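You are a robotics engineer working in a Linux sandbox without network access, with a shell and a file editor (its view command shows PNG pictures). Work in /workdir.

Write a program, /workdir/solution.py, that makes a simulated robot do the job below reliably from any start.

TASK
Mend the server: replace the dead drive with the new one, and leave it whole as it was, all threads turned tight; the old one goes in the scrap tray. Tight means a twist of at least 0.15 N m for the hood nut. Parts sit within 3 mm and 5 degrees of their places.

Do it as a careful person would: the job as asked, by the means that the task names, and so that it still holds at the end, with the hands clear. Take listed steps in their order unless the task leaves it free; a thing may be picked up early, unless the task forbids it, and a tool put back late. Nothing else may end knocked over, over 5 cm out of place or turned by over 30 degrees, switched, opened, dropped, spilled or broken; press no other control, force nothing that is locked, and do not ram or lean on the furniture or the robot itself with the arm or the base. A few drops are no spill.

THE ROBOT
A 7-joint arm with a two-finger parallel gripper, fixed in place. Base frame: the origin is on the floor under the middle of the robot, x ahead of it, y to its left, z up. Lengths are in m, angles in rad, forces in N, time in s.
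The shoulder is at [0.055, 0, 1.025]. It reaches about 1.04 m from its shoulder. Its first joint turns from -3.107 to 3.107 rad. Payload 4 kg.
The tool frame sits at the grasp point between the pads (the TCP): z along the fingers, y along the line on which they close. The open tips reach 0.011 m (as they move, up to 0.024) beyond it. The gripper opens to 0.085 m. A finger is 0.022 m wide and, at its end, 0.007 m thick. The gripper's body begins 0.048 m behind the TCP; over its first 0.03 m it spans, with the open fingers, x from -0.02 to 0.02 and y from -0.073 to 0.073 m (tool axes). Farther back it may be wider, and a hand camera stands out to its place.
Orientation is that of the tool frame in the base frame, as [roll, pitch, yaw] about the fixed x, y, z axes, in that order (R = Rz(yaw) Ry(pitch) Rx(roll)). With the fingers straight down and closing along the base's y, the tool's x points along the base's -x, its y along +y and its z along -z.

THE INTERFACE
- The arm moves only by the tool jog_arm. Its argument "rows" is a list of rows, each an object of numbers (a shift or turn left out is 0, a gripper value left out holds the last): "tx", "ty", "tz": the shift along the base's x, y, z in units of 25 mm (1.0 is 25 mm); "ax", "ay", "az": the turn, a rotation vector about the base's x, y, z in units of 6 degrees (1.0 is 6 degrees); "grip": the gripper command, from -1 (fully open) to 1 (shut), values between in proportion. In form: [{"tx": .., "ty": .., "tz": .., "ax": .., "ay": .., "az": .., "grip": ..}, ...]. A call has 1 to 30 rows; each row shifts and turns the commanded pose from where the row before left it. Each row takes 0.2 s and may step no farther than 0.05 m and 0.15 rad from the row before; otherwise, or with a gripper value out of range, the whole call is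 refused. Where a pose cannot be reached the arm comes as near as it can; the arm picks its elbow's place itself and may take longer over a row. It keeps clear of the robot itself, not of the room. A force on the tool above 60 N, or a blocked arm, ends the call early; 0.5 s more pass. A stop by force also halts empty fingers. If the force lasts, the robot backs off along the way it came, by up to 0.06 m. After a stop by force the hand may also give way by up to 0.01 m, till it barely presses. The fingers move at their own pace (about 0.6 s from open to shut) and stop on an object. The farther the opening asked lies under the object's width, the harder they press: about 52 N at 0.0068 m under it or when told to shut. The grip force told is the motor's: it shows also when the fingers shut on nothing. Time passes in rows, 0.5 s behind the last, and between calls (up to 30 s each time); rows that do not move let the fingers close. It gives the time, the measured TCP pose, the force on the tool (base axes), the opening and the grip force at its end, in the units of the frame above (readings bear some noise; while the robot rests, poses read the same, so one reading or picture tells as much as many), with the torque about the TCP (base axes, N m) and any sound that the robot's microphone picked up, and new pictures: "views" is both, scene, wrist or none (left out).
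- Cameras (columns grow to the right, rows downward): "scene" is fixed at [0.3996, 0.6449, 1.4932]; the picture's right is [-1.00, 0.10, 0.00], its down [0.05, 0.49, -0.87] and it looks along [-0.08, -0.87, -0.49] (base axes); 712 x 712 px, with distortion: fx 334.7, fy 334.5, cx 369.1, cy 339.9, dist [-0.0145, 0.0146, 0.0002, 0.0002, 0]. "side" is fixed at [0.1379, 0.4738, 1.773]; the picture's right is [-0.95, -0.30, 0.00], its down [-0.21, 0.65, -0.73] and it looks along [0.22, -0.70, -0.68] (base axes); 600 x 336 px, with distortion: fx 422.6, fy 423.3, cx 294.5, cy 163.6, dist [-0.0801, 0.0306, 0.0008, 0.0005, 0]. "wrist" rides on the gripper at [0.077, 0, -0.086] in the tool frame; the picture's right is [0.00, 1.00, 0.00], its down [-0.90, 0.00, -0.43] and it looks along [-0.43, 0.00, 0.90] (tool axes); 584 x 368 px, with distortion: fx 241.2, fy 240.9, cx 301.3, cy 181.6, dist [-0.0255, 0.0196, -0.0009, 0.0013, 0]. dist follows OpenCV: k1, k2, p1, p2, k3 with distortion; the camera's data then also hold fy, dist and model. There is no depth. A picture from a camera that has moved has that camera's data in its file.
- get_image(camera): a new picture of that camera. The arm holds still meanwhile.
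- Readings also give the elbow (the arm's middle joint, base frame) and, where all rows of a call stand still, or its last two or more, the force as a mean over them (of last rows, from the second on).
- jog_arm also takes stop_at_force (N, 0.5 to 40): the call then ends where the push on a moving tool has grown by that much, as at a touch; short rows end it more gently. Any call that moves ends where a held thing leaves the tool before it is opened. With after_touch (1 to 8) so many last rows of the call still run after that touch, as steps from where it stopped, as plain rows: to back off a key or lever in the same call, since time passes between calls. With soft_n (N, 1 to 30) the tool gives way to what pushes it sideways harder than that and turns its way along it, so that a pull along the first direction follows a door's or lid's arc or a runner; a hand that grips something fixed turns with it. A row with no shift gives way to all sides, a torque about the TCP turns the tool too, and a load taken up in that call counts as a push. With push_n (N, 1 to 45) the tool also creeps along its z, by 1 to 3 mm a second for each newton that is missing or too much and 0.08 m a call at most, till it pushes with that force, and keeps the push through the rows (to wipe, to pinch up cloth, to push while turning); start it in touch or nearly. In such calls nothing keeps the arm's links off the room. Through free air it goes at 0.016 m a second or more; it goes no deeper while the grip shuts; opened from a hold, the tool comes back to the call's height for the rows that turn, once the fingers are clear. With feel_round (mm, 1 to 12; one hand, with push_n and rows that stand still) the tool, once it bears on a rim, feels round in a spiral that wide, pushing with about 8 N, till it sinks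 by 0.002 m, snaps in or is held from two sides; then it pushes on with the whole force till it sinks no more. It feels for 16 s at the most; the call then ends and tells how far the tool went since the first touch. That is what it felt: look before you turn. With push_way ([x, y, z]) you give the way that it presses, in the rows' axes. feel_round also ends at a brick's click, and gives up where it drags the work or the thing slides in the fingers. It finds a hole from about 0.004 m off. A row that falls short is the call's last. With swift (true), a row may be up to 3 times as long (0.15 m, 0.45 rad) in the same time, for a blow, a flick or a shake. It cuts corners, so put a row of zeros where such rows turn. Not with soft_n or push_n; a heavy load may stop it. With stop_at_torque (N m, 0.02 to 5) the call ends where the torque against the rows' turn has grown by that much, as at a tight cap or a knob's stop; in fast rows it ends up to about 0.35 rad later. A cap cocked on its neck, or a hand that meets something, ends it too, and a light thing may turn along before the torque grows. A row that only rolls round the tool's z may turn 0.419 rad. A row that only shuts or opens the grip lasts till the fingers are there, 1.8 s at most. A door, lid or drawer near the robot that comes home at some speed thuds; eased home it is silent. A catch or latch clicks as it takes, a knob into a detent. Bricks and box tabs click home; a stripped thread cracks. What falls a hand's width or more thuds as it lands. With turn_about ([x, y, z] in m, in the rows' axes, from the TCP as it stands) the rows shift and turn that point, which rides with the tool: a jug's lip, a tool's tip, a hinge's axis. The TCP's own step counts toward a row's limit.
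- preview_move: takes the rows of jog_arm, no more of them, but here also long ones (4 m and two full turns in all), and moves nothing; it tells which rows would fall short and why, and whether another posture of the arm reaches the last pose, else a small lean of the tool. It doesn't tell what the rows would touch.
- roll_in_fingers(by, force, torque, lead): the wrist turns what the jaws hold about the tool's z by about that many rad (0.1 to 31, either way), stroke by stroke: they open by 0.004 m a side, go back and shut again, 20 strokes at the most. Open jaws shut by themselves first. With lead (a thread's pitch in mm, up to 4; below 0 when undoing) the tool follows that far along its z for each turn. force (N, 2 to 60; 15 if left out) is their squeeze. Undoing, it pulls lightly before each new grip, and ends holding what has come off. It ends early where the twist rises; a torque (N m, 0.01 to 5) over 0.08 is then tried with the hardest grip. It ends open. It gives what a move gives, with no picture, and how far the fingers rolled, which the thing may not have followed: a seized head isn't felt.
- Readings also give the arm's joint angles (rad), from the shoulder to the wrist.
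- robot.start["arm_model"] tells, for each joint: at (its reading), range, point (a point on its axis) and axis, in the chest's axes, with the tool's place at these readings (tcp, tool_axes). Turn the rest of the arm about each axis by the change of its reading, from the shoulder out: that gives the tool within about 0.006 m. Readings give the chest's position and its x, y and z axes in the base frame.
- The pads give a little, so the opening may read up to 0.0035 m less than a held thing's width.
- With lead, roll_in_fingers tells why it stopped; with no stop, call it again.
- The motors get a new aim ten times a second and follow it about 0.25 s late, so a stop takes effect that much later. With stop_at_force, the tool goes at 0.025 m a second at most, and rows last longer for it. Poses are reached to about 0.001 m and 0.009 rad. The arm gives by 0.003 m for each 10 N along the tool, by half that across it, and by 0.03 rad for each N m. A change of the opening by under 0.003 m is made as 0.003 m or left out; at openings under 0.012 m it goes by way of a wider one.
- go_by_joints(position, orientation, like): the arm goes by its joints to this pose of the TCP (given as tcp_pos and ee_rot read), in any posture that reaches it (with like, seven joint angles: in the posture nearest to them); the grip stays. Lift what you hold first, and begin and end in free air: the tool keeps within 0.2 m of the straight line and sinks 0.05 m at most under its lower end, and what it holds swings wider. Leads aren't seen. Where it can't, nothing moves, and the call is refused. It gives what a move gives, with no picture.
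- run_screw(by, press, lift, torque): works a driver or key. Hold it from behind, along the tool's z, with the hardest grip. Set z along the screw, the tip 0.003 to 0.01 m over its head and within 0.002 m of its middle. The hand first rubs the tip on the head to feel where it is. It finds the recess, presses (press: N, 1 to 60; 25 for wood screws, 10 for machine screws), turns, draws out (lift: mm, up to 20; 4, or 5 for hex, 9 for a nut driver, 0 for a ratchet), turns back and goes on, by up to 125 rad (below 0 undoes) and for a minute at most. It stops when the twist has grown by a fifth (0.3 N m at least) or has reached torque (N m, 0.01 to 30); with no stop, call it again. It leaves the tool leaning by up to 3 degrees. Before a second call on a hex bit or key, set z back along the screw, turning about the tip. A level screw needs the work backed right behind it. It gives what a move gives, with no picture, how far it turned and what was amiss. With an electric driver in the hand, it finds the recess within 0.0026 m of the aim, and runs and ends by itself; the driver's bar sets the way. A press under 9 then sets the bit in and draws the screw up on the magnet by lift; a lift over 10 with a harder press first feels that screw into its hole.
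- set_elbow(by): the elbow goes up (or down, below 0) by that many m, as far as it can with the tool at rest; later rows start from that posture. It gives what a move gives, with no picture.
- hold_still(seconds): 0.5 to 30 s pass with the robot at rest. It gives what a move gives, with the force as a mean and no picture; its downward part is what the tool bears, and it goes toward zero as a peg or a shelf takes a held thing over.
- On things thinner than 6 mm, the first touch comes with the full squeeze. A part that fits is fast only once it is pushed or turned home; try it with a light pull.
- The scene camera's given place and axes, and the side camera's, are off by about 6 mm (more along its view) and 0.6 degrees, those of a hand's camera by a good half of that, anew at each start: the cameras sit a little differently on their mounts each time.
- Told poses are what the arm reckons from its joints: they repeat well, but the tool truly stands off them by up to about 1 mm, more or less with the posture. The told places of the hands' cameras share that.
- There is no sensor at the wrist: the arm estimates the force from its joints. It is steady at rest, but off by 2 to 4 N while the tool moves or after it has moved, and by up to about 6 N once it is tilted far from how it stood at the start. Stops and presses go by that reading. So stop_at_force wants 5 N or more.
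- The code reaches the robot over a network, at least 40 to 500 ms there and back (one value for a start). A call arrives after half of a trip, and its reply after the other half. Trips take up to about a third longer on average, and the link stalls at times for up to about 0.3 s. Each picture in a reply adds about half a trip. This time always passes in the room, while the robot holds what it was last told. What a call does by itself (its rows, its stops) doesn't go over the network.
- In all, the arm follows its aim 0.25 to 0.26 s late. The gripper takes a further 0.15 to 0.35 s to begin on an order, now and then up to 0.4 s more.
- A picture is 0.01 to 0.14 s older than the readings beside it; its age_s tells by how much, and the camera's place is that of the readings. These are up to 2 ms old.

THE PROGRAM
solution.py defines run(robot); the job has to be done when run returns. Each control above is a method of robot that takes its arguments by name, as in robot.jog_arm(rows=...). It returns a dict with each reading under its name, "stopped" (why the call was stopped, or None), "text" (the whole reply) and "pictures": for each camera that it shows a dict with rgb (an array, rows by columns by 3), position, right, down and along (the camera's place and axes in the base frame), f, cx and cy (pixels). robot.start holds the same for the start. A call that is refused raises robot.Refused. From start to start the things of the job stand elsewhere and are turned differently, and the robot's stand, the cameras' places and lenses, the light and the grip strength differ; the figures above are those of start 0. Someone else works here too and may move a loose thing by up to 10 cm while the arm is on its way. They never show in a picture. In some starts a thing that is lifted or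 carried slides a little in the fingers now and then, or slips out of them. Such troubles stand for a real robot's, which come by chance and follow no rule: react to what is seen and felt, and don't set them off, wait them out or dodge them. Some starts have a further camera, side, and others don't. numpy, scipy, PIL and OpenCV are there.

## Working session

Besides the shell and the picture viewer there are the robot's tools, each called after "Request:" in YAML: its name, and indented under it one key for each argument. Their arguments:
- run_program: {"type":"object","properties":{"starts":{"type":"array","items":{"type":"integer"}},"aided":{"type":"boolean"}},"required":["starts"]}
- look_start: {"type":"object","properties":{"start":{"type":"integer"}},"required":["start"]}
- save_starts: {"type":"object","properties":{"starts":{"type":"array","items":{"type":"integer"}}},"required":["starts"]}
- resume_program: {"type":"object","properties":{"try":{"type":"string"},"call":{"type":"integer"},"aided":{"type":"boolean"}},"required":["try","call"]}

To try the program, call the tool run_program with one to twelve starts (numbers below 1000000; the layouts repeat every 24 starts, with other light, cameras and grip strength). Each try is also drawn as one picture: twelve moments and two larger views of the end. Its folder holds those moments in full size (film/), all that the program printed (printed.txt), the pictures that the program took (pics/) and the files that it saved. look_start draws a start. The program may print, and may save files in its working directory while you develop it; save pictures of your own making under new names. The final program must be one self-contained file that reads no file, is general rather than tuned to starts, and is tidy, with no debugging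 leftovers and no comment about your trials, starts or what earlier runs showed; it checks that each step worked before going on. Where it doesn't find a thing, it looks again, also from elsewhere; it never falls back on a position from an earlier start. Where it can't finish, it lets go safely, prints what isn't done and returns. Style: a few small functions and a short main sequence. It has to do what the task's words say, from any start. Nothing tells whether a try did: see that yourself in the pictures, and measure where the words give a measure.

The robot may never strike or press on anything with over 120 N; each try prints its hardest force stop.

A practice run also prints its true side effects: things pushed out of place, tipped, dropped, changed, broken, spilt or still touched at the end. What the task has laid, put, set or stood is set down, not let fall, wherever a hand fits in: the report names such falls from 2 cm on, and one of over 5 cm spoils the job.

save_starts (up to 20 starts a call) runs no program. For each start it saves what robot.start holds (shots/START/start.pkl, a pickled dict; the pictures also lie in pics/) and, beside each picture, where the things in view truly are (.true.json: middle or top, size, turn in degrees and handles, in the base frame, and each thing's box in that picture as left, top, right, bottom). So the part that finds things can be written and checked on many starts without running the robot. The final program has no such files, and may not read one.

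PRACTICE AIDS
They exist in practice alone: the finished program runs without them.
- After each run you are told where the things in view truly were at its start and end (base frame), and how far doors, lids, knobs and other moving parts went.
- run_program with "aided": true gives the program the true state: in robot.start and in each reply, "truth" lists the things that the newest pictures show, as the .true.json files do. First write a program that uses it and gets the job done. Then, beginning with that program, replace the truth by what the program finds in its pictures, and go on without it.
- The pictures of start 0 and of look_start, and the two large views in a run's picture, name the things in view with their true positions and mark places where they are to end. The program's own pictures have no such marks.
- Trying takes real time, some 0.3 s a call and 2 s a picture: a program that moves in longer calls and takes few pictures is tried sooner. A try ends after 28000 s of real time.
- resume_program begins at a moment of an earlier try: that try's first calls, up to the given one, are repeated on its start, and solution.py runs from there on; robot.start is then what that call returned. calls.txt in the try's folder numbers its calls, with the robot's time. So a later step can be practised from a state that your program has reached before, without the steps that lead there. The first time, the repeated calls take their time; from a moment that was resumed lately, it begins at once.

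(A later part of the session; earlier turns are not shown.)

```bash
cd /workdir && cat dev/job.py
```

```text
# ---------------------------------------------------------------- finding things

HEADROOM = 0.16  # above the bench, over all that is worked on


class BenchMap:
    """Where the bench top is bare."""

    CELL = 0.005

    def __init__(self, views, server, tint):
        x, y = np.mgrid[-1:1:self.CELL, -1:1:self.CELL]
        self.points, self.bare = np.dstack([x, y, np.full(x.shape, server[2, 3])]), np.zeros(x.shape, bool)
        for view in views:
            bare = ndimage.binary_erosion(ndimage.median_filter(is_bench(view, tint), 3), iterations=3, border_value=1)
            self.bare |= view.sample(view.clear & bare, view.project(self.points)) > 0
        self.mark(server, SERVER_SHAPE, margin=0.015)

    def mark(self, pose, shape, bare=False, margin=0.0):
        """Note the bench under a shape as taken, or as bare."""
        half = np.abs(shape[:, :2]).max(axis=0) + margin
        self.bare[(np.abs(apply(np.linalg.inv(pose), self.points)[..., :2]) < half).all(axis=2)] = bare
        self.distance = ndimage.distance_transform_edt(self.bare) - ndimage.distance_transform_edt(~self.bare)

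    def room(self, places):
        """How far each place lies from the nearest thing or edge; below zero within one."""
        cells = (np.moveaxis(places[..., :2], -1, 0) + 1) / self.CELL
        return ndimage.map_coordinates(self.distance, cells, order=1, mode="nearest") * self.CELL

    def spots(self, pose, shape, margin):
        """Poses on the bench, turned like `pose`, where a shape has room; the nearest first."""
        places = self.points[self.bare][::3]
        room = self.room(places[:, None] + apply(level((0, 0, 0), yaw_of(pose)), lattice(shape, (9, 9, 1)))).min(axis=1)
        cost = np.linalg.norm(places[:, :2] - pose[:2, 3], axis=1) + 10 * np.maximum(margin - room, 0)
        return (level(places[i], yaw_of(pose)) for i in np.argsort(cost) if room[i] > min(margin / 3, 0.012))


def turned_like(pose, other):
    """The pose of a part that looks alike both ways round, taken the way nearer to `other`."""
    return pose if pose[:3, 0] @ other[:3, 0] > 0 else pose @ frame(turn=(0, 0, np.pi))


class Lookout:
    """The robot at the bench, with what it knows of the things there."""

    def __init__(self, robot):
        self.arm = Arm(robot)
        self.bench = 0.75
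        self.tint = self.metal = self.map = self.server = None
        self.places = {}

    def go(self, target):
        self.arm.travel(target, self.bench + HEADROOM)

    def look_from(self, tool):
        self.go(self.arm.leaned(tool))
        if not self.arm.part:
            self.arm.open(OPEN)
        return self.arm.look()

    def looks_from(self, tools):
        """Pictures from those of the poses that the arm can get to."""
        for tool in tools:
            with suppress(OutOfReach):
                yield self.look_from(tool)

    def overviews(self, bearings=None):
        """Pictures from high over the bench."""
        for bearing in self.arm.bearing(self.server) + np.array([0, 0.55, -0.55]) if bearings is None else bearings:
            stands = [(bearing, radius, self.bench + z, 0, -0.35, 0) for radius, z in ((0.48, 0.43), (0.58, 0.32))]
            yield from islice(self.looks_from(map(self.arm.unpolar, stands)), 1)

    def above(self, pose):
        """The tool pose that has the camera straight over a thing."""
        return hand((*pose[:2, 3], self.bench + 0.325), self.arm.bearing(pose), 0.35) @ frame(-self.arm.eye)

    def search(self, near):
        """Pictures of where a thing was, then of the whole bench, then of what the server hides from those."""
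        yield from self.looks_from([] if near is None else [self.above(near)])
        yield from self.overviews()
        corners = [self.server @ frame((x, y, 0)) for x, y in ((-0.15, -0.1), (-0.13, 0.07), (0.13, 0.07), (0.15, -0.1))]
        yield from self.looks_from(map(self.above, corners))

    def amid_bench(self, view, pose, radius):
        """Whether the bench shows round a thing, as it doesn't round the pictures on the leaflet."""
        around = np.vstack([circle(share * radius, self.bench)[:, :3] for share in (1, 1.3, 1.6)])
        bare = view.read(is_bench(view, self.tint), around + (*pose[:2, 3], 0))
        return bare.sum() > 0.27 * len(bare) and apart(pose, self.server) < 0.7

    def find(self, part, spot, size, least=0.7, measure=None):
        """Search for a part with `spot`, and prove each sighting from straight above, or with `measure`."""
        def seen(view):
            return sorted((fit for fit in spot(view) if self.amid_bench(view, fit[0], size)), key=lambda fit: -fit[1])

        def from_above(rough):
            return best(fit for fit in seen(self.look_from(self.above(rough))) if apart(fit[0], rough) < 0.6 * size)

        for view in self.search(self.places.get(part.name)):
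            for rough in [rough for rough, share in seen(view)[:3] if share > 0.6 * least]:
                with suppress(OutOfReach):
                    pose, share = (measure or from_above)(rough)
                    if share > least and apply(pose, part.shape)[:, 2].min() > self.bench - 0.02:
                        return pose
        raise Setback(f"the {part.name} is not to be seen")

    def note(self, part, pose):
        """Note where a part is. It keeps the way round that it was last known to have."""
        self.places[part.name] = turned_like(pose, self.places.get(part.name, self.server))
        return self.places[part.name]

    def find_server(self, z_spread=0.0):
        self.places[SERVER.name] = self.server
        hood = self.find(SERVER, lambda view: spot_hoods(view, self.bench + CASE_HEIGHT, z_spread), 0.13)
        self.server = self.note(SERVER, level((*hood[:2, 3], self.bench), yaw_of(hood)))
        self.places[HOOD.name] = shifted(self.server, z=CASE_HEIGHT)

    def find_case(self):
        self.places[CASE.name] = self.server
        self.server = self.note(CASE, self.find(CASE, lambda view: spot_cases(view, self.bench), 0.13, 0.6))

    def find_tray(self):
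        return self.note(TRAY, self.find(TRAY, lambda view: spot_trays(view, self.bench), 0.13, 0.75))

    def colour(self, part, view):
        if part is HOOD:
            return is_metal(crop_to_bench(view, self.tint), self.metal)
        return is_red(view) if part is DEAD_DRIVE else is_green(view, self.tint)

    def find_by_colour(self, part, middle, fit, least):
        """Find a part by its colour, and how it stands or lies by several pictures. `fit` refines that pose."""
        def patches(view):
            return spot_colour(view, self.colour(part, view), self.bench + 0.06, 0 if part is HOOD else 0.035)

        def measure(rough):
            stands = [self.above(rough) @ frame((x, y, 0)) for x, y in ((0, 0), (0, -0.07), (-0.08, 0), (0, 0.07))]
            views = [self.look_from(stands[0]), *self.looks_from(stands[1:])]
            around = np.vstack([circle(0.11, z)[:, :3] for z in (0, HEADROOM)]) + (*rough[:2, 3], self.bench)
            masks = [self.colour(part, view) & view.clear & view.covered(around) for view in views]
            return fit(views, *match_masks(views, masks, part.paint, middle))

        return self.find(part, patches, 0.1, least, measure)

    def find_drive(self, drive):
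        return self.note(drive, self.find_by_colour(drive, DRIVE_NECK, fit_drive, 0.5))

    def find_hood(self):
        def upright(view):
            return chain(spot_hoods(view, self.bench), spot_hoods(view, self.bench + CASE_HEIGHT))

        with suppress(Setback):
            return self.note(HOOD, self.find(HOOD, upright, 0.13))
        return self.note(HOOD, self.find_by_colour(HOOD, HOOD_BOX.mean(axis=0), fit_fallen_hood, 0.55))

    def find_supplies(self):
        self.find_tray()
        self.places[HOLDER.name] = self.find_drive(NEW_DRIVE)

    def nut_on_hood(self):
        """A nut that lies loose on the hood of the shut server, if there is one."""
        def loose(pose):
            x, y, _ = np.abs(apply(np.linalg.inv(self.server), pose[:3, 3]))
            return x < 0.08 and y < 0.05 and np.hypot(x - STUDS[1], y) > 0.011

        nuts = spot_nuts(self.look_from(self.above(self.server)), self.bench + HOOD_TOP, loose)
        nut, share = best(fit for fit in nuts if loose(fit[0]))
        return nut if share > 0.7 else None

    def nut_on_bench(self, size, least):
        """A nut with bare bench `size` away from it, and not under the leaflet that stands behind the server."""
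        def nuts(view):
            return spot_nuts(view, self.bench, lambda pose: self.amid_bench(view, pose, size)
                             and (np.linalg.inv(self.server) @ pose)[1, 3] < 0.13)

        return self.find(NUT, nuts, size, least)

    def find_nut(self):
        """Find a loose nut. One that lies flat where it was put has kept its way up."""
        nut = self.nut_on_hood()
        for size, least in ((0.022, 0.65), (0.11, 0.7), (0.11, 0.5)):
            with suppress(Setback):
                nut = self.nut_on_bench(size, least) if nut is None else nut
        if nut is None:
            raise Setback("no loose nut is to be seen")
        last = self.places.get(NUT.name, nut)
        return nut @ NUT_FLIPPED if apart(nut, last) < 0.03 and nut[2, 2] * last[2, 2] < -0.5 else nut

    def map_bench(self):
        self.map = BenchMap(list(self.overviews()), self.server, self.tint)

    def free_spot(self, near, shape, margin):
        for spot in self.map.spots(near, shape, margin):
            if 0.3 < apart(spot, frame(self.arm.shoulder)) < 0.64:
                return spot
        raise Setback("there is no room on the bench")

    def bearings(self):
        """Where to look first: toward the orange tray in the fixed cameras' pictures, then round the hand."""
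        start = self.arm.bearing(self.arm.tool)
        for name, picture in self.arm.robot.start["pictures"].items():
            view = View(picture)
            for patch in blobs(is_orange(view), 100)[:2] if name != "wrist" else []:
                place = frame(view.on_plane([patch.mean(axis=0)], self.bench)[0])
                if apart(place, frame(self.arm.shoulder)) < 1 and abs(self.arm.bearing(place) - start) < 1.8:
                    yield self.arm.bearing(place)
        yield from np.clip(start + np.array([0, -0.6, 0.6, -1.2, 1.2]), -2.8, 2.8)

    def survey(self):
        for glimpse in self.overviews(self.bearings()):
            hood, _ = best(spot_servers(glimpse))
            for view in [] if hood is None else self.overviews([self.arm.bearing(hood)]):
                hood, _ = best(spot_servers(view))
                if hood is not None:
                    square = level((0, 0, 0), self.arm.bearing(hood) - np.pi / 2)
                    self.server = turned_like(shifted(hood, z=-CASE_HEIGHT), square)
                    self.bench, self.tint = self.server[2, 3], tint_round(view, self.server, (0.15, 0.2, 0.25, 0.3))
                    self.metal = tint_round(view, shifted(hood, z=HOOD_HEIGHT), (0.035,))
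                    self.places[HOOD.name] = hood
                    return
        raise Setback("the server is not to be seen")

    def calibrate(self):
        """Find how the hand's camera truly sits, from pictures of the hood all round."""
        self.find_server(z_spread=0.01)
        stands = [(0, 0, 0.13, 0), (-0.01, 0, 0.06, 0), (-0.05, -0.02, 0.06, 1), (0, -0.02, 0.13, 1),
                  (0.05, -0.02, 0.06, 1), (0.01, 0, 0.06, 2), (0, 0, 0.13, 2)]
        views = [self.look_from(self.server @ hand((x, y, HOOD_TOP + z), quarter * np.pi / 2))
                 for x, y, z, quarter in stands]
        server, share = fit_edges(views, server_edges, self.server, (0.01, 0.01, 0, 0, 0, 0.05),
                                  (16, 12, 8, 5, 3, 2, 2, 2), mount_spread=[0.004] * 3 + [0.008] * 3)
        if share < 0.75:
            raise Setback("the pictures of the hood don't agree")
        self.server, self.arm.mount = server, views[0].mount


# ---------------------------------------------------------------- handling things


def grips_on(part):
    """The ways to hold a part: how far each is from the straight grip, the tool's pose on the part, and the width.

    The finger tips stay short of the faces that they point at, so that the part can lie on either.
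    """
    for hold, lean in product(part.holds, np.arange(-20, 22) * np.pi / 21):
        if abs(lean) < hold.lean:
            tip = tip_reach(hold.width)
            grip = backed(hand((0, 0, hold.necks[int(lean != 0)]), 0, lean), tip - 0.0055)
            ahead = np.sign(grip[:3, 2].round(2))
            tips, piece = apply(grip, box(0.011, 0, tip, tip)), apply(np.linalg.inv(hold.site), hold.piece)
            beyond = np.maximum((tips * ahead).max(axis=0) - (piece * ahead).max(axis=0) + 0.0015, 0)
            grip = hold.site @ shifted(grip, *-beyond * ahead)
            straight, tilt = lean == 0 and hold.width == part.holds[0].width, tilt_of(grip @ DOWN)
            yield 0 if straight else 3 + 2 * tilt + 3 * (tilt > MOST_TILT), grip, hold.width


class Handler(Lookout):
    """Takes parts up and puts them down."""

    def __init__(self, robot):
        super().__init__(robot)
        self.failed = []

    def awkwardness(self, tool, gap, part=None):
        """How ill a pose suits the hand; without bound out of reach, or where it would meet anything but `part`."""
        tilt, poses = tilt_of(tool @ DOWN), (tool, backed(tool, 0.06), shifted(tool, z=0.04))
        if tilt > MOST_TILT or self.arm.spin(tool) > 2.5 or not all(map(self.arm.reaches, poses)):
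            return np.inf
        solids = [(box(2, 2, -1, 0), self.server)]
        for name, pose in {**self.places, CASE.name: self.server}.items():
            if part is None or name != part.name:
                solids += [(shape, pose) for shape in SOLIDS.get(name, [])]
        cost = 0.1 * tilt + 0.05 * self.arm.spin(tool)
        for failed in self.failed:
            cost += 2 * np.exp(-np.sum((step_between(tool, failed) / np.repeat([0.03, 0.5], 3)) ** 2))
        for points in (apply(tool, piece) for piece in hand_pieces(gap)):
            depth = max(depth_in(shape, pose, points).max() for shape, pose in solids)
            room = self.map.room(points[points[:, 2] < self.bench + HOOD_TOP]).min(initial=1)
            cost += np.inf if depth > 0.001 else 20 * max(depth + 0.015, 0) + 5 * np.clip(0.02 - room, 0, 0.04)
        return cost

    def try_best(self, options, cost, act):
        """Act on the cheapest of the options that the arm can get to. Gives that option."""
        costs = [cost(option) for option in options]
        for i in [i for i in np.argsort(costs)[:20] if costs[i] < np.inf]:
            with suppress(OutOfReach):
                act(options[i])
                return options[i]
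        raise Setback("the hand has no way there")

    def handier(self, place, *poses):
        """Of the two grips across a place on a part, the one that spins the wrist less at these poses of it."""
< truncated lines 293-424 >
...+ self.awkwardness(arm.placing(pose), arm.width + PLAY, part))

        pose = self.try_best(poses, cost, lambda pose: self.go(arm.placing(shifted(pose, z=0.03))))
        self.check_load()
        if self.lower(pose, 0.02) > 0.008:
            raise Setback(f"the place for the {part.name} is taken")
        self.let_go()

    def park(self, near, room=0.0):
        """Put the held part on bare bench near a pose. A spot that won't do isn't tried again."""
        part = self.arm.part
        spot = self.free_spot(level(near[:3, 3], yaw_of(self.server)), part.shape, max(room, part.room))
        try:
            self.put_down(spot)
        except Setback:
            self.map.mark(spot, part.shape)
            raise

    def free_hand(self):
        """Put down what the hand holds, on a bare spot or else on what is under it, and lift the hand clear."""
        for _ in range(3):
            with suppress(Setback):
                if self.arm.part:
                    self.lift(HEADROOM)
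                    self.park(self.arm.held)
        if self.arm.part or self.arm.pinching:
            self.arm.touch(0.3, pace=0.004)
            self.let_go()
        self.lift(HEADROOM)


# ---------------------------------------------------------------- the job

NUT_GRIP, HANDLE_GRIP, DRIVE_GRIP = 0.0255, HOOD_HEIGHT + 0.0255, 0.093  # the TCP's height over the part's foot


def lies_in(tray, drive):
    """Whether a drive lies wholly within the tray, below its rim."""
    return depth_in(TRAY_SHAPE, tray, apply(drive, DRIVE_BLOCK)).min() > -0.006


class Job(Handler):
    """The steps of the job. Each begins by looking how things stand, so it can be taken again after a setback."""

    def __init__(self, robot):
        super().__init__(robot)
        self.home = self.bay = None
        self.drift, self.retakes = np.zeros(2), 0

    # ---- the server as a whole

    def within_reach(self, server):
        places = [(x, 0, HOOD_TOP + 0.06) for x in STUDS] + [(x, 0, HEADROOM + 0.095) for x in BAYS]
        return all(self.arm.reaches(server @ hand(place)) for place in places)

    def carry_server(self, target):
        """Take the shut server by the ends of its handle, just off the bench, to another place.

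        The hand leans far, since the arm can't lift that weight with its wrist stretched out over it.
        The server swings as it hangs, so it lands a little off; the next carry allows for that drift.
        """
        arm = self.arm
        self.take(SERVER, self.server, hand((0, -0.01, HOOD_TOP + 0.0245), np.pi / 2, 0.9), HANDLE_LENGTH)
        way = shifted(target, *-self.drift) @ np.linalg.inv(level((*arm.held[:2, 3], self.bench), yaw_of(arm.held)))
        try:
            arm.move(shifted(arm.aim, z=0.015), 0.002)
            arm.glide(way @ arm.aim, 0.002, 25)
        finally:
            if arm.part:
                arm.move(shifted(arm.aim, z=-0.018), 0.001)
                self.let_go()
        self.server = target
        self.find_server()
        self.drift += self.server[:2, 3] - target[:2, 3]

    def bring_server_near(self):
        self.find_server()
        if self.within_reach(self.server):
            return
        self.home = self.server if self.home is None else self.home
        self.map_bench()
        self.map.mark(self.server, SERVER_SHAPE, bare=True, margin=0.016)
        spots = self.map.spots(self.server, SERVER_SHAPE, SERVER.room)
        target = next((spot for spot in spots if self.within_reach(spot @ frame((0, 0.012, 0)))), None)
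        if target is None:
            raise Setback("there is no room for the server within reach")
        self.carry_server(target)
        if not self.within_reach(self.server):
            raise Setback("the server is still out of reach")

    def put_server_back(self):
        self.find_server()
        for _ in range(3):
            if self.home is None or apart(self.server, self.home) < 0.0025:
                return
            self.carry_server(self.home)
        if apart(self.server, self.home) > 0.01:
            raise Setback("the server isn't back in its place")

    # ---- the nuts

    def over_stud(self, stud):
        """Line the fingers up over a stud. Gives the grip of a nut that is home there."""
        if not self.arm.part:
            self.arm.open(2 * NUT_RADIUS + PLAY)
        grip = hand((stud, 0, HOOD_TOP + NUT_GRIP), np.pi / 2)
        self.server = self.line_up(SERVER, self.server, grip, 0.035)
        return self.server @ grip

    def nut_height(self, stud):
        """How high a nut stands over the hood on this stud; None if there is none."""
        view, seat = self.arm.look(), self.server @ frame((stud, 0, HOOD_TOP))
        beside = np.vstack([edge((-0.01, y, 0), (0.01, y, 0)) for y in (-0.027, 0.017)])
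        on_nut, on_hood = (np.median(view.read(view.grey, apply(seat, points[:, :3])))
                           for points in (circle(0.008, NUT_HEIGHT / 2), beside))
        if on_nut > 0.53 * on_hood:
            return None
        nut, _ = best(fit_edges([view], nut_edges, shifted(seat, z=z), (0.001, 0.0003, 0.003, 0, 0, 0), (4, 3, 2))
                      for z in (0, 0.003, 0.006, 0.009))
        return nut[2, 3] - seat[2, 3]

    def turn_nut(self, place, **roll):
        """Roll the nut between the fingers, which are first set straight at this place over its stud."""
        self.arm.move(hand(place, yaw_of(self.arm.aim)))
        stopped = self.arm.do("roll_in_fingers", **roll)
        if "on nothing" in stopped:
            self.arm.open(2 * NUT_RADIUS + PLAY)
            raise Setback("the nut has left its stud")
        return stopped

    def unscrew(self, grip, way_up):
        """Turn the nut between the fingers off its stud, and lift it away."""
        place = grip[:3, 3]
        for _ in range(7):
            if "come off" in self.turn_nut(place, by=-12.0, lead=-NUT_PITCH, force=25):
                self.arm.grasp(NUT, self.arm.tool @ np.linalg.inv(hand((0, 0, NUT_GRIP))) @ way_up, 2 * NUT_RADIUS)
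                return self.lift(HEADROOM, 8)
            place = (*place[:2], self.arm.tool[2, 3])
        raise Setback("the nut doesn't come off")

    def park_nut(self, side):
        """Put the held nut before a corner of the server, and leave room for the hood."""
        self.map.mark(self.free_spot(self.server, HOOD_SHAPE, HOOD.room), HOOD_SHAPE)
        self.park(self.server @ frame((2 * side, -0.12, 0)))

    def take_nut_off(self, stud):
        self.map_bench()
        self.find_server()
        grip = self.over_stud(stud)
        if self.nut_height(stud) is not None:
            self.arm.glide(grip, 0.003, 8)
            self.unscrew(grip, np.eye(4))
        elif (nut := self.nut_on_hood()) is not None:
            self.fetch(NUT, nut)
        else:
            return
        self.park_nut(stud)

    def put_nut_on(self, stud):
        self.map_bench()
        self.find_server()
        grip = start = self.over_stud(stud)
        if self.nut_height(stud) is None:
            self.fetch(NUT, self.find_nut())
            self.lift(0.02)
            grip = self.over_stud(stud)
            self.seat(level(apply(self.server, (stud, 0, HOOD_TOP + 0.005)), yaw_of(grip @ self.arm.load)), 0.03, 0.0025)
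            self.arm.part, start = None, self.arm.tool
        else:
            self.arm.glide(grip, 0.003, 8)
        for torque in [0.25] * 6 + [0.18] * 2:
            if "torque asked" in self.turn_nut(start[:3, 3], by=12.0, lead=NUT_PITCH, force=15, torque=torque):
                break
            start = grip
        else:
            self.unscrew(grip, NUT_FLIPPED)
            raise Setback("the nut doesn't get tight, as if it were upside down")
        self.over_stud(stud)
        height = self.nut_height(stud)
        if height is None or height > 0.0035:
            raise Setback("the nut isn't down on the hood")

    # ---- the hood

    def stands_at(self, pose, height):
        return tilt_of(pose) < 0.03 and abs(pose[2, 3] - self.bench - height) < 0.005

    def take_hood_off(self):
        self.map_bench()
        hood = self.find_hood()
        if not self.stands_at(hood, 0):
            self.fetch(HOOD, hood)
            self.lift(HEADROOM, 12)
            self.park(self.server)

    def put_hood_on(self):
        if self.stands_at(self.find_hood(), CASE_HEIGHT):
            return
        self.take_hood_off()
        self.find_case()
        self.server = self.line_up(CASE, self.server, self.handier((0, 0, CASE_HEIGHT + HANDLE_GRIP), self.server), 0.04)
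        hood = self.find_hood()
        self.take(HOOD, hood, self.handier((0, 0, HANDLE_GRIP), hood, self.server), HANDLE_WIDTH)
        self.lift(0.02)
        self.seat(shifted(self.server, z=CASE_HEIGHT), HEADROOM - CASE_HEIGHT, 0.002)
        self.let_go()
        if not self.stands_at(self.find_hood(), CASE_HEIGHT):
            raise Setback("the hood isn't on the case")

    # ---- the drives

    def over_bay(self, bay):
        """Line the open fingers up over a bay. Gives the pose of a drive that is home there, and its grip."""
        grip = self.handier((0, 0, DRIVE_GRIP), self.server)
        self.server = self.line_up(CASE, self.server, shifted(grip, x=bay, z=BAY_FLOOR), 0.06)
        return self.server @ frame((bay, 0, BAY_FLOOR)), grip

    def dead_bay(self):
        """The bay in which a drive's shoulders are red."""
        self.find_case()
        view = self.arm.look()
        shoulders = np.array(list(product((-0.003, 0, 0.003), (-0.031, -0.027, 0.027, 0.031), [BAY_FLOOR + DRIVE_BODY])))
        shares = [view.read(is_red(view), apply(self.server, shoulders + (x, 0, 0))).sum() / len(shoulders) for x in BAYS]
        if max(shares) < 0.3:
            raise Setback("no dead drive is to be seen")
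        return BAYS[np.argmax(shares)]

    def unplug(self):
        """Pull the held drive off its plug. With its elbow lower the arm pulls harder."""
        start = self.arm.aim
        for _ in range(3):
            self.arm.move(shifted(start, z=0.03), 0.001)
            if self.arm.tool[2, 3] > start[2, 3] + 0.015:
                return
            self.arm.move(start)
            self.arm.do("set_elbow", by=-0.08)
        self.let_go()
        raise Setback("the drive doesn't come off its plug")

    def lay_in(self, tray):
        """Lay the held drive flat: set its foot down at a slant, then let it swing down between the pads."""
        arm = self.arm
        quarter = min(range(4), key=lambda each: abs(wrap(yaw_of(tray) + each * np.pi / 2 - arm.bearing(tray))))
        foot = tray @ level((0, 0, TRAY_FLOOR + DRIVE_THICKNESS / 2), quarter * np.pi / 2) @ frame((0.055, 0, 0))

        def tool(slant, lean):
            return foot @ hand((-DRIVE_GRIP * np.sin(slant), 0, DRIVE_GRIP * np.cos(slant)), 0, lean)

        view = self.look_from(shifted(tool(0.9, 0.9), z=HEADROOM))
        floor = view.read(is_orange(view), apply(tray, 0.85 * lattice(TRAY_SHAPE, (9, 9, 1))))
        if floor.sum() < 0.75 * len(floor):
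            raise Setback("the tray is no longer where it was seen")
        self.go(shifted(tool(0.9, 0.9), z=0.02))
        if not arm.touch(0.035):
            raise Setback("the tray's floor was not felt")
        for slant in np.linspace(1.0, 1.4, 5):
            if arm.move(tool(slant, 0.9 - 0.7 * (slant - 0.9)), 0.002, stop_at_force=20):
                break
        self.let_go()

    def scrap_dead_drive(self):
        """A drive that has slipped is taken up and laid down again, unless it lies in the tray where no grip fits."""
        self.map_bench()
        tray = self.find_tray()
        if self.bay is None:
            bay = self.dead_bay()
            drive, grip = self.over_bay(bay)
            self.arm.glide(drive @ grip, 0.003, 8)
            self.arm.grasp(DEAD_DRIVE, drive, DRIVE_WIDTH)
            self.bay = bay
        else:
            drive = self.find_drive(DEAD_DRIVE)
            self.retakes += 1
            if self.retakes > 3 and lies_in(tray, drive):
                return
            self.fetch(DEAD_DRIVE, drive)
        self.unplug()
        self.lift(HEADROOM)
        self.lay_in(tray)
        if not lies_in(tray, self.find_drive(DEAD_DRIVE)):
            raise Setback("the dead drive isn't in the tray")

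    def fit_new_drive(self):
        self.map_bench()
        self.find_case()
        home, grip = self.over_bay(self.bay)
        drive = self.find_drive(NEW_DRIVE)
        if apart(drive, home) > 0.008 or tilt_of(drive) > 0.3:
            self.fetch(NEW_DRIVE, drive)
            self.lift(0.04)
            self.seat(home, HEADROOM - BAY_FLOOR, 0.006)
            drive = self.arm.held
            self.let_go()
        self.press_home(home @ shifted(grip, z=DRIVE_HEIGHT + tip_reach(0) - DRIVE_GRIP), drive[2, 3] - home[2, 3])

    def press_home(self, tool, over):
        """Press on the tab of a drive that stands `over` its place with the shut finger tips, till its plug snaps."""
        arm, start = self.arm, shifted(tool, z=over + 0.02)
        self.go(start)
        arm.open(0)
        arm.touch(over + 0.028)
        while "snap" not in arm.sounds and arm.aim[2, 3] > tool[2, 3] - 0.04 and arm.reading["ft_force"][2] < 50:
            arm.move(shifted(arm.aim, z=-0.003))
        arm.move(start)
        if "snap" not in arm.sounds:
            raise Setback("the new drive didn't snap in")


def attempt(job, step, tries=6):
    """Take a step, again after a setback. Gives the last setback if it can't be done."""
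    for _ in range(tries):
        try:
            return step()
        except Setback as setback:
            last = setback
        with suppress(Setback):
            job.free_hand()
    return last


def run(robot):
    job = Job(robot)
    steps = [("find the server", job.survey),
             ("feel the bench", job.feel_bench),
             ("check the hand's camera", job.calibrate),
             ("find the scrap tray and the new drive", job.find_supplies),
             ("bring the server within reach", job.bring_server_near),
             ("take the first nut off", lambda: job.take_nut_off(STUDS[0])),
             ("take the second nut off", lambda: job.take_nut_off(STUDS[1])),
             ("take the hood off", job.take_hood_off),
             ("put the dead drive in the scrap tray", job.scrap_dead_drive),
             ("plug the new drive in", job.fit_new_drive),
             ("put the hood on", job.put_hood_on),
             ("screw the first nut tight", lambda: job.put_nut_on(STUDS[0])),
             ("screw the second nut tight", lambda: job.put_nut_on(STUDS[1])),
             ("put the server back in its place", job.put_server_back)]
    for count, (name, step) in enumerate(steps):
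        setback = attempt(job, step)
        if setback:
            print(f"Could not {name}: {setback}. Not done: {', '.join(name for name, _ in steps[count:])}.")
            return
    print("The server is mended.")
```

```bash
cd /workdir && sed -n 290,428p dev/job.py
```

```text
    def handier(self, place, *poses):
        """Of the two grips across a place on a part, the one that spins the wrist less at these poses of it."""
        grips = [hand(place, heading) for heading in (0, np.pi)]
        return min(grips, key=lambda grip: max(self.arm.spin(pose @ grip) for pose in poses))

    def feel_bench(self):
        """Take the bench's height with the finger tips."""
        self.map_bench()
        spot = self.free_spot(self.server, box(0.04, 0.04, 0, 0), 0.035)
        self.arm.open(0.036)
        tools = [spot @ hand((0, 0, 0.025), heading) for heading in ROUND]
        self.try_best(tools, lambda tool: self.awkwardness(tool, 0.036), lambda tool: self.go(backed(tool, 0.025)))
        heights = []
        while len(heights) < 2 or abs(heights[-1] - heights[-2]) > 0.001:
            if len(heights) > 5 or not self.arm.touch(0.06, pace=0.001 if heights else 0.003):
                raise Setback("the bench was not felt")
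            heights.append(self.arm.tool[2, 3] - tip_reach(self.arm.gap))
            self.arm.move(shifted(self.arm.tool, z=0.008))
        self.bench = self.server[2, 3] = heights[-1]

    def look_again(self, part, pose):
        """A part's pose by a new picture, and how well that shows it. A drive is only seen to be still there."""
        view = self.arm.look()
        if part.shape is DRIVE_SHAPE:
            painted = part.paint(view, pose)
            return pose, (painted & self.colour(part, view)).sum() / max(painted.sum(), 1)
        return fit_edges([view], edges_at(part, pose), pose, (0.004, 0.004, 0, 0, 0, 0.05), pivot=frame(pose[:3, 3]))

    def line_up(self, part, pose, grip, back):
        """Bring the hand to `back` short of its grip on a part, by what the camera shows. Gives the part's pose."""
        self.go(backed(pose @ grip, back))
        for _ in range(3):
            seen, share = self.look_again(part, pose)
            if share < 0.45 and part is HOOD and tilt_of(pose) > 1:
                break  # its faces mirror the bench from here
            if share < 0.45:
                raise Setback(f"the {part.name} is no longer where it was seen")
            change, pose = apart(seen, pose), seen
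            self.arm.move(backed(pose @ grip, back))
            if change < 0.0015:
                break
        return pose

    def take(self, part, pose, grip, width):
        """Line up before a part, put the fingers round it and grasp it."""
        self.failed.append(pose @ grip)
        self.arm.open(width + PLAY)
        pose = self.line_up(part, pose, grip, 0.06 if part.shape is DRIVE_SHAPE else 0.035)
        self.arm.glide(pose @ grip, 0.003, 8)
        self.arm.grasp(part, pose, width, np.linalg.inv(grip)[1, 3])
        self.failed.clear()

    def locate(self, part):
        return self.find_nut() if part is NUT else self.find_hood() if part is HOOD else self.find_drive(part)

    def fetch(self, part, pose):
        """Take a part by the straight grip. One that lies or stands awkwardly is first set up elsewhere."""
        def cost(way):
            detour, grip, width = way
            return detour + self.awkwardness(pose @ grip, min(width + PLAY, OPEN), part)

        for _ in range(5):
            detour, _, _ = self.try_best(list(grips_on(part)), cost, lambda way: self.take(part, pose, *way[1:]))
            if not detour:
                return
            self.lift(HEADROOM)
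            self.park(pose, room=0.08 if part is NUT else 0)
            pose = self.locate(part)
        raise Setback(f"the {part.name} can't be set upright")

    def lift(self, to, force=15):
        """Lift the hand straight up, till it and its load are this high over the bench."""
        by = self.bench + to + self.arm.depth(self.arm.tool) - self.arm.tool[2, 3]
        self.arm.glide(self.arm.drawn_in(self.arm.polar(shifted(self.arm.aim, z=max(by, 0)))), 0.004, force)

    def check_load(self):
        """See how the held part lies now: it may have slid along the fingers, or swung between them."""
        arm = self.arm
        if arm.part is not NUT:
            view, spread = arm.look(past_load=False), (0.003, 0.001, 0.003, 0.01, 0.04, 0.01)
            guesses = [arm.tool @ frame((0, 0, slide), (0, swing, 0)) @ arm.load
                       for slide in (0, -0.003, 0.003, 0.006, 0.009) for swing in np.linspace(-0.16, 0.16, 9)]
            edges = edges_at(arm.part, arm.held)
            pose, share = best(fit_edges([view], edges, guess, spread, (5, 3, 2, 2), arm.tool) for guess in guesses)
            if share > 0.8:
                arm.load = np.linalg.inv(arm.tool) @ pose

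    def lower(self, pose, over):
        """Lower the held part from `over` a pose till it bears on something. Gives how high it stopped."""
        self.arm.move(self.arm.placing(shifted(pose, z=over)))
        for _ in range(2):
            self.arm.touch(over + 0.012)
            over = self.arm.held[2, 3] - pose[2, 3]
            if over < 0.002:
                break
        if over < -0.009:
            raise Setback(f"nothing was felt under the {self.arm.part.name}")
        return over

    def seat(self, pose, over, slack):
        """Put the held part home; where it lands on an edge, try a little to each side."""
        self.go(self.arm.placing(shifted(pose, z=over)))
        self.check_load()
        around = [(radius * np.cos(turn), radius * np.sin(turn), 0) for radius in (0.0012, 0.0024) for turn in ROUND[::2]]
        for count, offset in enumerate([(0, 0, 0)] * 2 + around):
            if self.lower(pose @ frame(offset), over) < slack:
                return
            self.arm.move(shifted(self.arm.aim, z=0.006))
            if count % 4 == 0:
                self.check_load()
            over = self.arm.held[2, 3] - pose[2, 3]
        raise Setback(f"the {self.arm.part.name} doesn't go home")

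    def let_go(self):
        """Open the fingers and draw them back."""
        if self.arm.part:
            self.places[self.arm.part.name] = self.arm.held
        self.arm.open(self.arm.gap + PLAY)
        self.arm.move(backed(self.arm.aim, 0.05), 0.008)

    def put_down(self, spot):
        """Set the held part down: upright if it can be, else with its top to a side from which the hand can come."""
        arm, part = self.arm, self.arm.part
        outward = level((0, 0, 0), arm.bearing(spot))[:3, 0]
        inward = np.interp(apart(spot, frame(arm.shoulder)), (0.42, 0.54), (0, 1))
        across = arm.load[1, :3]
        laid = NUT_ON_SIDE if abs(across[2]) > 0.9 else np.eye(4)
        stances = [resting(part.shape, turn_of(laid @ frame(turn=turn * across))) for turn in ROUND[::3]]
        poses = [spot @ frame(turn=(0, 0, turn)) @ stance for turn in ROUND for stance in stances]

        def cost(pose):
            cramped = max(1 - self.map.room(apply(pose, lattice(part.shape, (5, 5, 2)))).min() / part.room, 0)
            return (5 * tilt_of(pose) + abs(pose[:3, 2] @ outward + inward) - 0.1 * pose[:3, 0] @ self.server[:3, 0]
                    + 2 * cramped ** 2 + self.awkwardness(arm.placing(pose), arm.width + PLAY, part))

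        pose = self.try_best(poses, cost, lambda pose: self.go(arm.placing(shifted(pose, z=0.03))))
        self.check_load()
        if self.lower(pose, 0.02) > 0.008:
```

```bash
cd /workdir && cat dev/head.py dev/arm.py dev/wrap.py
```

```text
"""Mend the server: nuts off, hood off, dead drive to the scrap tray, new drive in, hood on, nuts tight."""


# ---------------------------------------------------------------- the arm

OPEN, PLAY, MOST_TILT = 0.085, 0.016, 1.01
DOWN = frame(turn=(np.pi, 0, 0))


class Setback(Exception):
    """A step went wrong; it may be tried again."""


class OutOfReach(Setback):
    """The arm can't get there."""


def hand(xyz, heading=0.0, lean=0.0):
    """A tool pose: fingers down, the camera toward `heading`, the fingers leaning that way by `lean`."""
    return level(xyz, heading) @ frame(turn=(0, -lean, 0)) @ DOWN


def hand_pieces(gap):
    """Points throughout each piece of the gripper, its camera and the wrist, in the tool frame."""
    fingers = [(piece[:, None] + piece).reshape(-1, 3) / 2 for piece in finger_pieces(gap)]
    camera = lattice(box(0.03, 0.045, -0.115, -0.07) + (0.07, 0, 0), (4, 7, 2))
    wrist = np.vstack([circle(0.049, z, count=24)[:, :3] for z in np.linspace(-0.34, -0.08, 18)])
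    return fingers + [camera, wrist]


def backed(tool, by):
    return tool @ frame((0, 0, -by))


def step_between(a, b):
    """The shift and the turn, in the base's axes, from one pose to another."""
    return np.concatenate([b[:3, 3] - a[:3, 3], turn_of(b[:3, :3] @ a[:3, :3].T)])


def stepped(pose, step):
    return frame(pose[:3, 3] + step[:3], step[3:]) @ frame(turn=turn_of(pose))


def steps_along(poses):
    return [step_between(a, b) for a, b in zip(poses, poses[1:])]


def rows_of(steps):
    units = np.repeat([0.025, np.radians(6)], 3)
    return [dict(zip(("tx", "ty", "tz", "ax", "ay", "az"), (step / units).tolist())) for step in steps]


class Arm:
    """Moves in whole poses, and keeps track of the pose that it aims at and of what the fingers hold."""

    def __init__(self, robot):
        self.robot, self.reading = robot, robot.start
        model = robot.start["arm_model"]
        joints = np.array(model["point"])
        self.shoulder = np.array([*joints[0, :2], joints[1, 2]]) + robot.start["chest position"]
        self.span = np.linalg.norm(np.diff(joints[[1, 3, 5]], axis=0), axis=1).sum() - 0.014
        self.wrist = np.linalg.norm(model["tcp"] - joints[5])
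        self.eye = apply(np.linalg.inv(self.tool), robot.start["pictures"]["wrist"]["position"])
        self.aim, self.mount, self.sounds = self.tool, np.eye(4), ""
        self.part = self.load = self.width = None

    @property
    def tool(self):
        return frame(self.reading["tcp_pos"], Rotation.from_euler("xyz", self.reading["ee_rot"]).as_rotvec())

    @property
    def gap(self):
        return self.reading["finger_gap"]

    @property
    def pinching(self):
        return self.gap > 0.005 and self.reading["grip_force"] > 10

    def do(self, control, **arguments):
        try:
            self.reading = getattr(self.robot, control)(**arguments)
        except self.robot.Refused as refusal:
            raise Setback(str(refusal))
        self.sounds += str(self.reading.get("heard", ""))
        if self.reading["stopped"] or control in ("roll_in_fingers", "set_elbow"):
            self.aim = self.tool
        if self.part and (self.gap < self.width - 0.005 or "left the tool" in self.reading["text"]):
            part, self.part = self.part, None
            self.do("hold_still", seconds=1.5)
            raise Setback(f"the {part.name} slipped out of the fingers")
        return self.reading["stopped"] or ""

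    def look(self, past_load=True):
        held = [apply(self.load, self.part.shape)] if past_load and self.part else []
        picture = self.robot.get_image(camera="wrist")["pictures"]["wrist"]
        return View(picture, self.mount, self.tool, self.gap, held)

    def reaches(self, tool):
        return np.linalg.norm(backed(tool, self.wrist)[:3, 3] - self.shoulder) <= self.span

    def bearing(self, pose):
        x, y = pose[:2, 3] - self.shoulder[:2]
        return np.arctan2(y, x)

    def polar(self, tool, spin_near=0.0):
        """A tool pose as seen from the shoulder: bearing, radius, height, two tilts and the wrist's spin."""
        bearing = self.bearing(tool)
        turned = level((0, 0, 0), -bearing) @ tool @ DOWN
        tilt = np.cross((0, 0, 1), turned[:3, 2]) / np.sinc(tilt_of(turned) / np.pi)
        spin = spin_near + wrap(yaw_of(frame(turn=-tilt) @ turned) - spin_near)
        return np.array([bearing, np.linalg.norm(tool[:2, 3] - self.shoulder[:2]), tool[2, 3], *tilt[:2], spin])

    def unpolar(self, values):
        bearing, radius, z, tilt_x, tilt_y, spin = values
        tilted = level((*self.shoulder[:2], z), bearing) @ frame((radius, 0, 0), (tilt_x, tilt_y, 0))
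        return tilted @ frame(turn=(0, 0, spin)) @ DOWN

    def spin(self, tool):
        return abs(self.polar(tool)[5])

    def drawn_in(self, values, change=(0, -0.002, 0, 0, 0, 0)):
        """The pose of these polar values, changed bit by bit till the arm reaches it."""
        for count in range(100):
            tool = self.unpolar(values + count * np.array(change))
            if self.reaches(tool):
                return tool
        raise OutOfReach("a place is too far off")

    def leaned(self, tool):
        return self.drawn_in(self.polar(tool), (0, -0.0005, 0, 0, -0.01, 0))

    def jog(self, steps, **options):
        """Run the steps, a row each. Gives why they were stopped, if they were."""
        for first in range(0, len(steps), 30):
            for step in steps[first:first + 30]:
                self.aim = stepped(self.aim, step)
            stopped = self.do("jog_arm", rows=rows_of(steps[first:first + 30]), **options)
            if stopped:
                return stopped
        miss = step_between(self.aim, self.tool)
        if np.linalg.norm(miss[:3]) < 0.002 and np.linalg.norm(miss[3:]) < 0.02:
            self.aim = stepped(self.aim, 0.25 * miss)
        return ""

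    def move(self, target, pace=0.005, **options):
        start, step = self.aim, step_between(self.aim, target)
        count = int(max(np.linalg.norm(step[:3]) / pace, np.linalg.norm(step[3:]) / 0.06)) + 1
        stopped = self.jog([step / count] * count, **options)
        if stopped and "row's line" in self.reading["text"]:
            gone = step_between(start, self.tool)[:3] @ step[:3] / max(step[:3] @ step[:3], 1e-12)
            self.aim = stepped(start, gone * step)
        return stopped

    def glide(self, target, pace=0.005, force=12):
        """Go straight to the target, feeling for anything in the way."""
        for _ in range(2):
            if not self.move(target, pace, stop_at_force=force):
                return
        raise Setback("something is in the way")

    def touch(self, depth, force=6, pace=0.002):
        """Go down by `depth` at most. Tells whether something was met."""
        return bool(self.move(shifted(self.aim, z=-depth), pace, stop_at_force=force))

    def path(self, corners):
        """Poses from the tool's own through corners that are given as polar values."""
        pace, poses = (0.016 if self.part else 0.028), [self.aim]
        for a, b in zip(corners, corners[1:]):
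            change = np.abs(b - a)
            length = np.linalg.norm([change[0] * max(a[1], b[1]), change[1], change[2]])
            count = int(np.ceil(max(length, change[[0, 3, 4, 5]].sum() / 3.2) / pace))
            for share in np.arange(1, count + 1) / max(count, 1):
                poses.append(self.drawn_in(a + (b - a) * share ** 2 * (3 - 2 * share)))
        return poses

    def passable(self, poses):
        some = [poses[i] for i in np.unique(np.linspace(0, len(poses) - 1, 31).round().astype(int))]
        return len(some) < 2 or "every row" in self.robot.preview_move(rows=rows_of(steps_along(some)))["text"]

    def travel(self, target, over):
        """Go up over a height, round the shoulder, and down to the target; by a wider way near the robot's mast."""
        start, end = self.polar(self.aim, self.reading["joint angles"][6]), self.polar(target)
        height = over + max(self.depth(self.unpolar(values)) for values in np.linspace(start, end, 9))
        floor = np.array([-np.inf, -np.inf, height, -np.inf, -np.inf, -np.inf])
        wide = np.array([end[0], 0.6, height + 0.11, 0, 0, end[5]])
        for by_way_of in ([], [wide]):
            poses = self.path([start, np.maximum(start, floor), *by_way_of, np.maximum(end, floor)])
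            if self.passable(poses + self.path([np.maximum(end, floor), end])[1:]):
                break
        else:
            raise OutOfReach("the arm can't get to a place")
        stopped = self.jog(steps_along(poses))
        if stopped:
            raise (OutOfReach if "robot's body" in stopped else Setback)("the arm was stopped on its way")
        if end[2] < height:
            self.glide(target)

    def open(self, gap):
        self.part, gap = None, min(gap, OPEN)
        if abs(self.gap - gap) > 0.003:
            self.do("jog_arm", rows=[{"grip": 1 - 2 * gap / OPEN}])

    def grasp(self, part, pose, width, aside=0.0):
        """Shut the fingers on the part at `pose`. It is `width` wide there; its middle comes to lie `aside` of them."""
        self.do("jog_arm", rows=[{"grip": 1.0}])
        self.do("hold_still", seconds=0.5)
        if abs(self.gap - width) > 0.004:
            self.open(max(width, self.gap) + PLAY)
            raise Setback(f"the fingers missed the {part.name}")
        self.part, self.load, self.width, self.sounds = part, np.linalg.inv(self.tool) @ pose, width, ""
        self.load[1, 3] = aside

    @property
    def held(self):
        """The held part's pose."""
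        return self.tool @ self.load

    def placing(self, pose):
        """The tool pose that puts the held part at `pose`."""
        return pose @ np.linalg.inv(self.load)

    def depth(self, tool):
        """How far the hand, or what it holds, reaches below the TCP in this pose."""
        points = hand_pieces(0) + ([apply(self.load, self.part.shape)] if self.part else [])
        return tool[2, 3] - apply(tool, np.vstack(points))[:, 2].min()


# ======== development wrapper (not part of the final program)
import pickle, traceback, os, time as _time
_LOG = None
_STATE = dict(depth=0, n=0, truth={}, quiet=0)


def _fmt(x):
    if isinstance(x, np.ndarray) and x.shape == (4, 4):
        return f"<{x[0,3]:.4f},{x[1,3]:.4f},{x[2,3]:.4f} y{np.degrees(yaw_of(x)):.1f} t{min(tilt_of(x), np.pi - tilt_of(x)):.3f}>"
    if isinstance(x, np.ndarray):
        return str(np.round(x, 4).tolist()) if x.size < 8 else f"[{x.shape}]"
    if isinstance(x, (float, np.floating)):
        return f"{x:.4f}"
    if isinstance(x, (tuple, list)):
        return x.name if hasattr(x, "name") else "(" + ",".join(map(_fmt, x[:3])) + ")"
    if isinstance(x, (str, int, bool, np.bool_)) or x is None:
        return str(x)
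    return "_"


def _say(*a):
    if _LOG:
        print("  " * _STATE["depth"] + " ".join(map(str, a)), file=_LOG, flush=True)


SLIPS = {}  # (part name, number of its carry) -> path length after which it is let fall
_CARRY = dict(counts={}, key=None, gone=0.0, arm=None)
_grasp = Arm.grasp


def _counting_grasp(self, part, *a):
    _grasp(self, part, *a)
    _CARRY["counts"][part.name] = _CARRY["counts"].get(part.name, 0) + 1
    _CARRY.update(key=(part.name, _CARRY["counts"][part.name]), gone=0.0, arm=self)


Arm.grasp = _counting_grasp


def _inject(robot, name, k):
    arm = _CARRY["arm"]
    if name != "jog_arm" or not arm or not arm.part or _CARRY["key"] not in SLIPS or "tx" not in k["rows"][0]:
        return None
    for i, row in enumerate(k["rows"]):
        _CARRY["gone"] += 0.025 * np.linalg.norm([row["tx"], row["ty"], row["tz"]])
        if _CARRY["gone"] > SLIPS[_CARRY["key"]]:
            print(f"INJECT {_CARRY['key']} at {SLIPS.pop(_CARRY['key']):.3f}")
            rows = [dict(each) for each in k["rows"][:i + 3]]
            rows[i]["grip"] = max(-1, 1 - 2 * (arm.width + 0.007) / OPEN)
            robot.jog_arm(**{**k, "rows": rows})
            r = dict(robot.jog_arm(rows=[{"grip": 1.0}]))
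            r["stopped"] = "the held thing left the tool"
            r["text"] += "\nthe held thing left the tool"
            return r


class _Proxy:
    def __init__(self, robot, replay=None, upto=0):
        self._robot, self.record = robot, []
        self.replay, self.upto, self.dir = None, upto, replay
        self.Refused = robot.Refused if robot else RuntimeError
        if replay:
            self.replay = pickle.load(open(f"{replay}/rec.pkl", "rb"))
            self.start = self._unpack(self.replay[0][2])
        else:
            self.start = robot.start
        self.record.append(("start", {}, self._pack(self.start)))
        self._truth(self.start)

    def _pack(self, r):
        r = dict(r)
        r["pictures"] = {k: {**p, "rgb": cv2.imencode(".png", p["rgb"], [cv2.IMWRITE_PNG_COMPRESSION, 1])[1]} for k, p in (r.get("pictures") or {}).items()}
        return r

    def _unpack(self, r):
        r = dict(r)
        r["pictures"] = {k: {**p, "rgb": cv2.imdecode(p["rgb"], 1)} for k, p in r["pictures"].items()}
        return r

    def _truth(self, r):
        out = []
        nuts = 0
        for t in r.get("truth") or []:
            if "centre" in t:
                key = t["name"]
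                if "server drive" in key:
                    continue
                if "nut" in key:
                    nuts += 1; key += str(nuts)
                v = (tuple(t["centre"]), t["yaw"], t["tilt"])
                if _STATE["truth"].get(key) != v:
                    _STATE["truth"][key] = v
                    out.append(f"{key} {list(t['centre'])} y{t['yaw']} t{t['tilt']}")
        if out:
            _say("   TRUTH", "; ".join(out))

    def __getattr__(self, name):
        def call(**k):
            n = len(self.record)
            if self.replay and n <= self.upto:
                if n >= len(self.replay) or self.replay[n][0] != name:
                    raise SystemError(f"replay differs at {n}: {name}")
                r = self._unpack(self.replay[n][2])
            else:
                if self._robot is None:
                    raise SystemExit("end of replay")
                r = _inject(self._robot, name, k) or getattr(self._robot, name)(**k)
            self.record.append((name, k, self._pack(r)))
            _STATE["n"] = n
            opts = " ".join(f"{a}={b}" for a, b in k.items() if a != "rows")
            if "rows" in k:
                rows = k["rows"]
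                opts = (f"grip={rows[0]['grip']:.2f} " if "grip" in rows[0] else f"x{len(rows)} ") + opts
            if "tcp_pos" in r:
                skip = ("chest", "elbow", "joint", "mean force", "stops so", "t:", "tcp_pos", "ee_rot", "ft_force", "wrist_torque", "finger_gap", "grip_force")
                rest = " | ".join(l for l in r["text"].split("\n") if l.strip() and not l.startswith(skip))
                _say(f"#{n} t{r['t']:.0f} {name} {opts} p{list(r['tcp_pos'])} F{list(r['ft_force'])} M{list(r['wrist_torque'])} gap {r['finger_gap']} gf {r['grip_force']} q7 {r['joint angles'][6]}", rest[:330])
            else:
                if name != "preview_move" or "every row" not in r["text"]:
                    _say(f"#{n} {name} {opts}", r["text"][:200] if name == "preview_move" else "")
            self._truth(r)
            return r
        return call


def _trace(owner, name):
    f = getattr(owner, name)

    def g(self, *a, **k):
        _say(">", name, *map(_fmt, a))
        _STATE["depth"] += 1
        try:
            r = f(self, *a, **k)
        except Setback as e:
            if not getattr(e, "said", 0):
                _say("!", name, e)
                print(f"#{_STATE['n']} {name}: {e}")
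            e.said = 1
            raise
        finally:
            _STATE["depth"] -= 1
        if r is not None and _fmt(r) != "_":
            _say("<", name, _fmt(r))
        return r
    setattr(owner, name, g)


_SKIP = {"awkwardness", "looks_from", "search", "note", "colour", "look_again", "go", "look_from", "overview", "overviews", "above", "handier", "upright", "within_reach", "bay_pose", "bay_grip", "bearings", "amid_bench", "stands_at", "find_part", "turn_nut", "locate"}
for _c in [c for c in list(globals().values()) if isinstance(c, type) and c.__name__ in ("Job", "Lookout", "Handler")]:
    for _n, _f in list(vars(_c).items()):
        if callable(_f) and not _n.startswith("_") and _n not in _SKIP and not isinstance(_f, staticmethod):
            _trace(_c, _n)

_fit, _best = fit_edges, best


def fit_edges(*a, **k):
    r = _fit(*a, **k)
    import sys
    if sys._getframe(1).f_code.co_name in ("look_again", "calibrate", "fit_drive"):
        _say("   fit", _fmt(r), _fmt(np.concatenate([a[0][0].mount[:3, 3], turn_of(a[0][0].mount)])) if len(a[0]) > 1 else "")
    return r


def best(fits):
    r = _best(fits)
    import sys
    if not sys._getframe(1).f_code.co_name.startswith(("spot_", "match_")):
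        _say("   best", _fmt(r))
    return r


_match = match_masks


def match_masks(*a, **k):
    r = _match(*a, **k)
    _say("   masks", _fmt(r))
    return r


_run = run


def run(robot):
    global _LOG
    _LOG = open(globals().get("LOGFILE", "log.txt"), "w")
    proxy = _Proxy(robot, *globals().get("REPLAY", ()))
    try:
        globals().get("MAIN", _run)(proxy)
    except Exception:
        traceback.print_exc(file=_LOG)
        print(traceback.format_exc()[-600:])
    finally:
        if robot is not None:
            pickle.dump(proxy.record, open("rec.pkl", "wb"))
        _LOG.flush()
```

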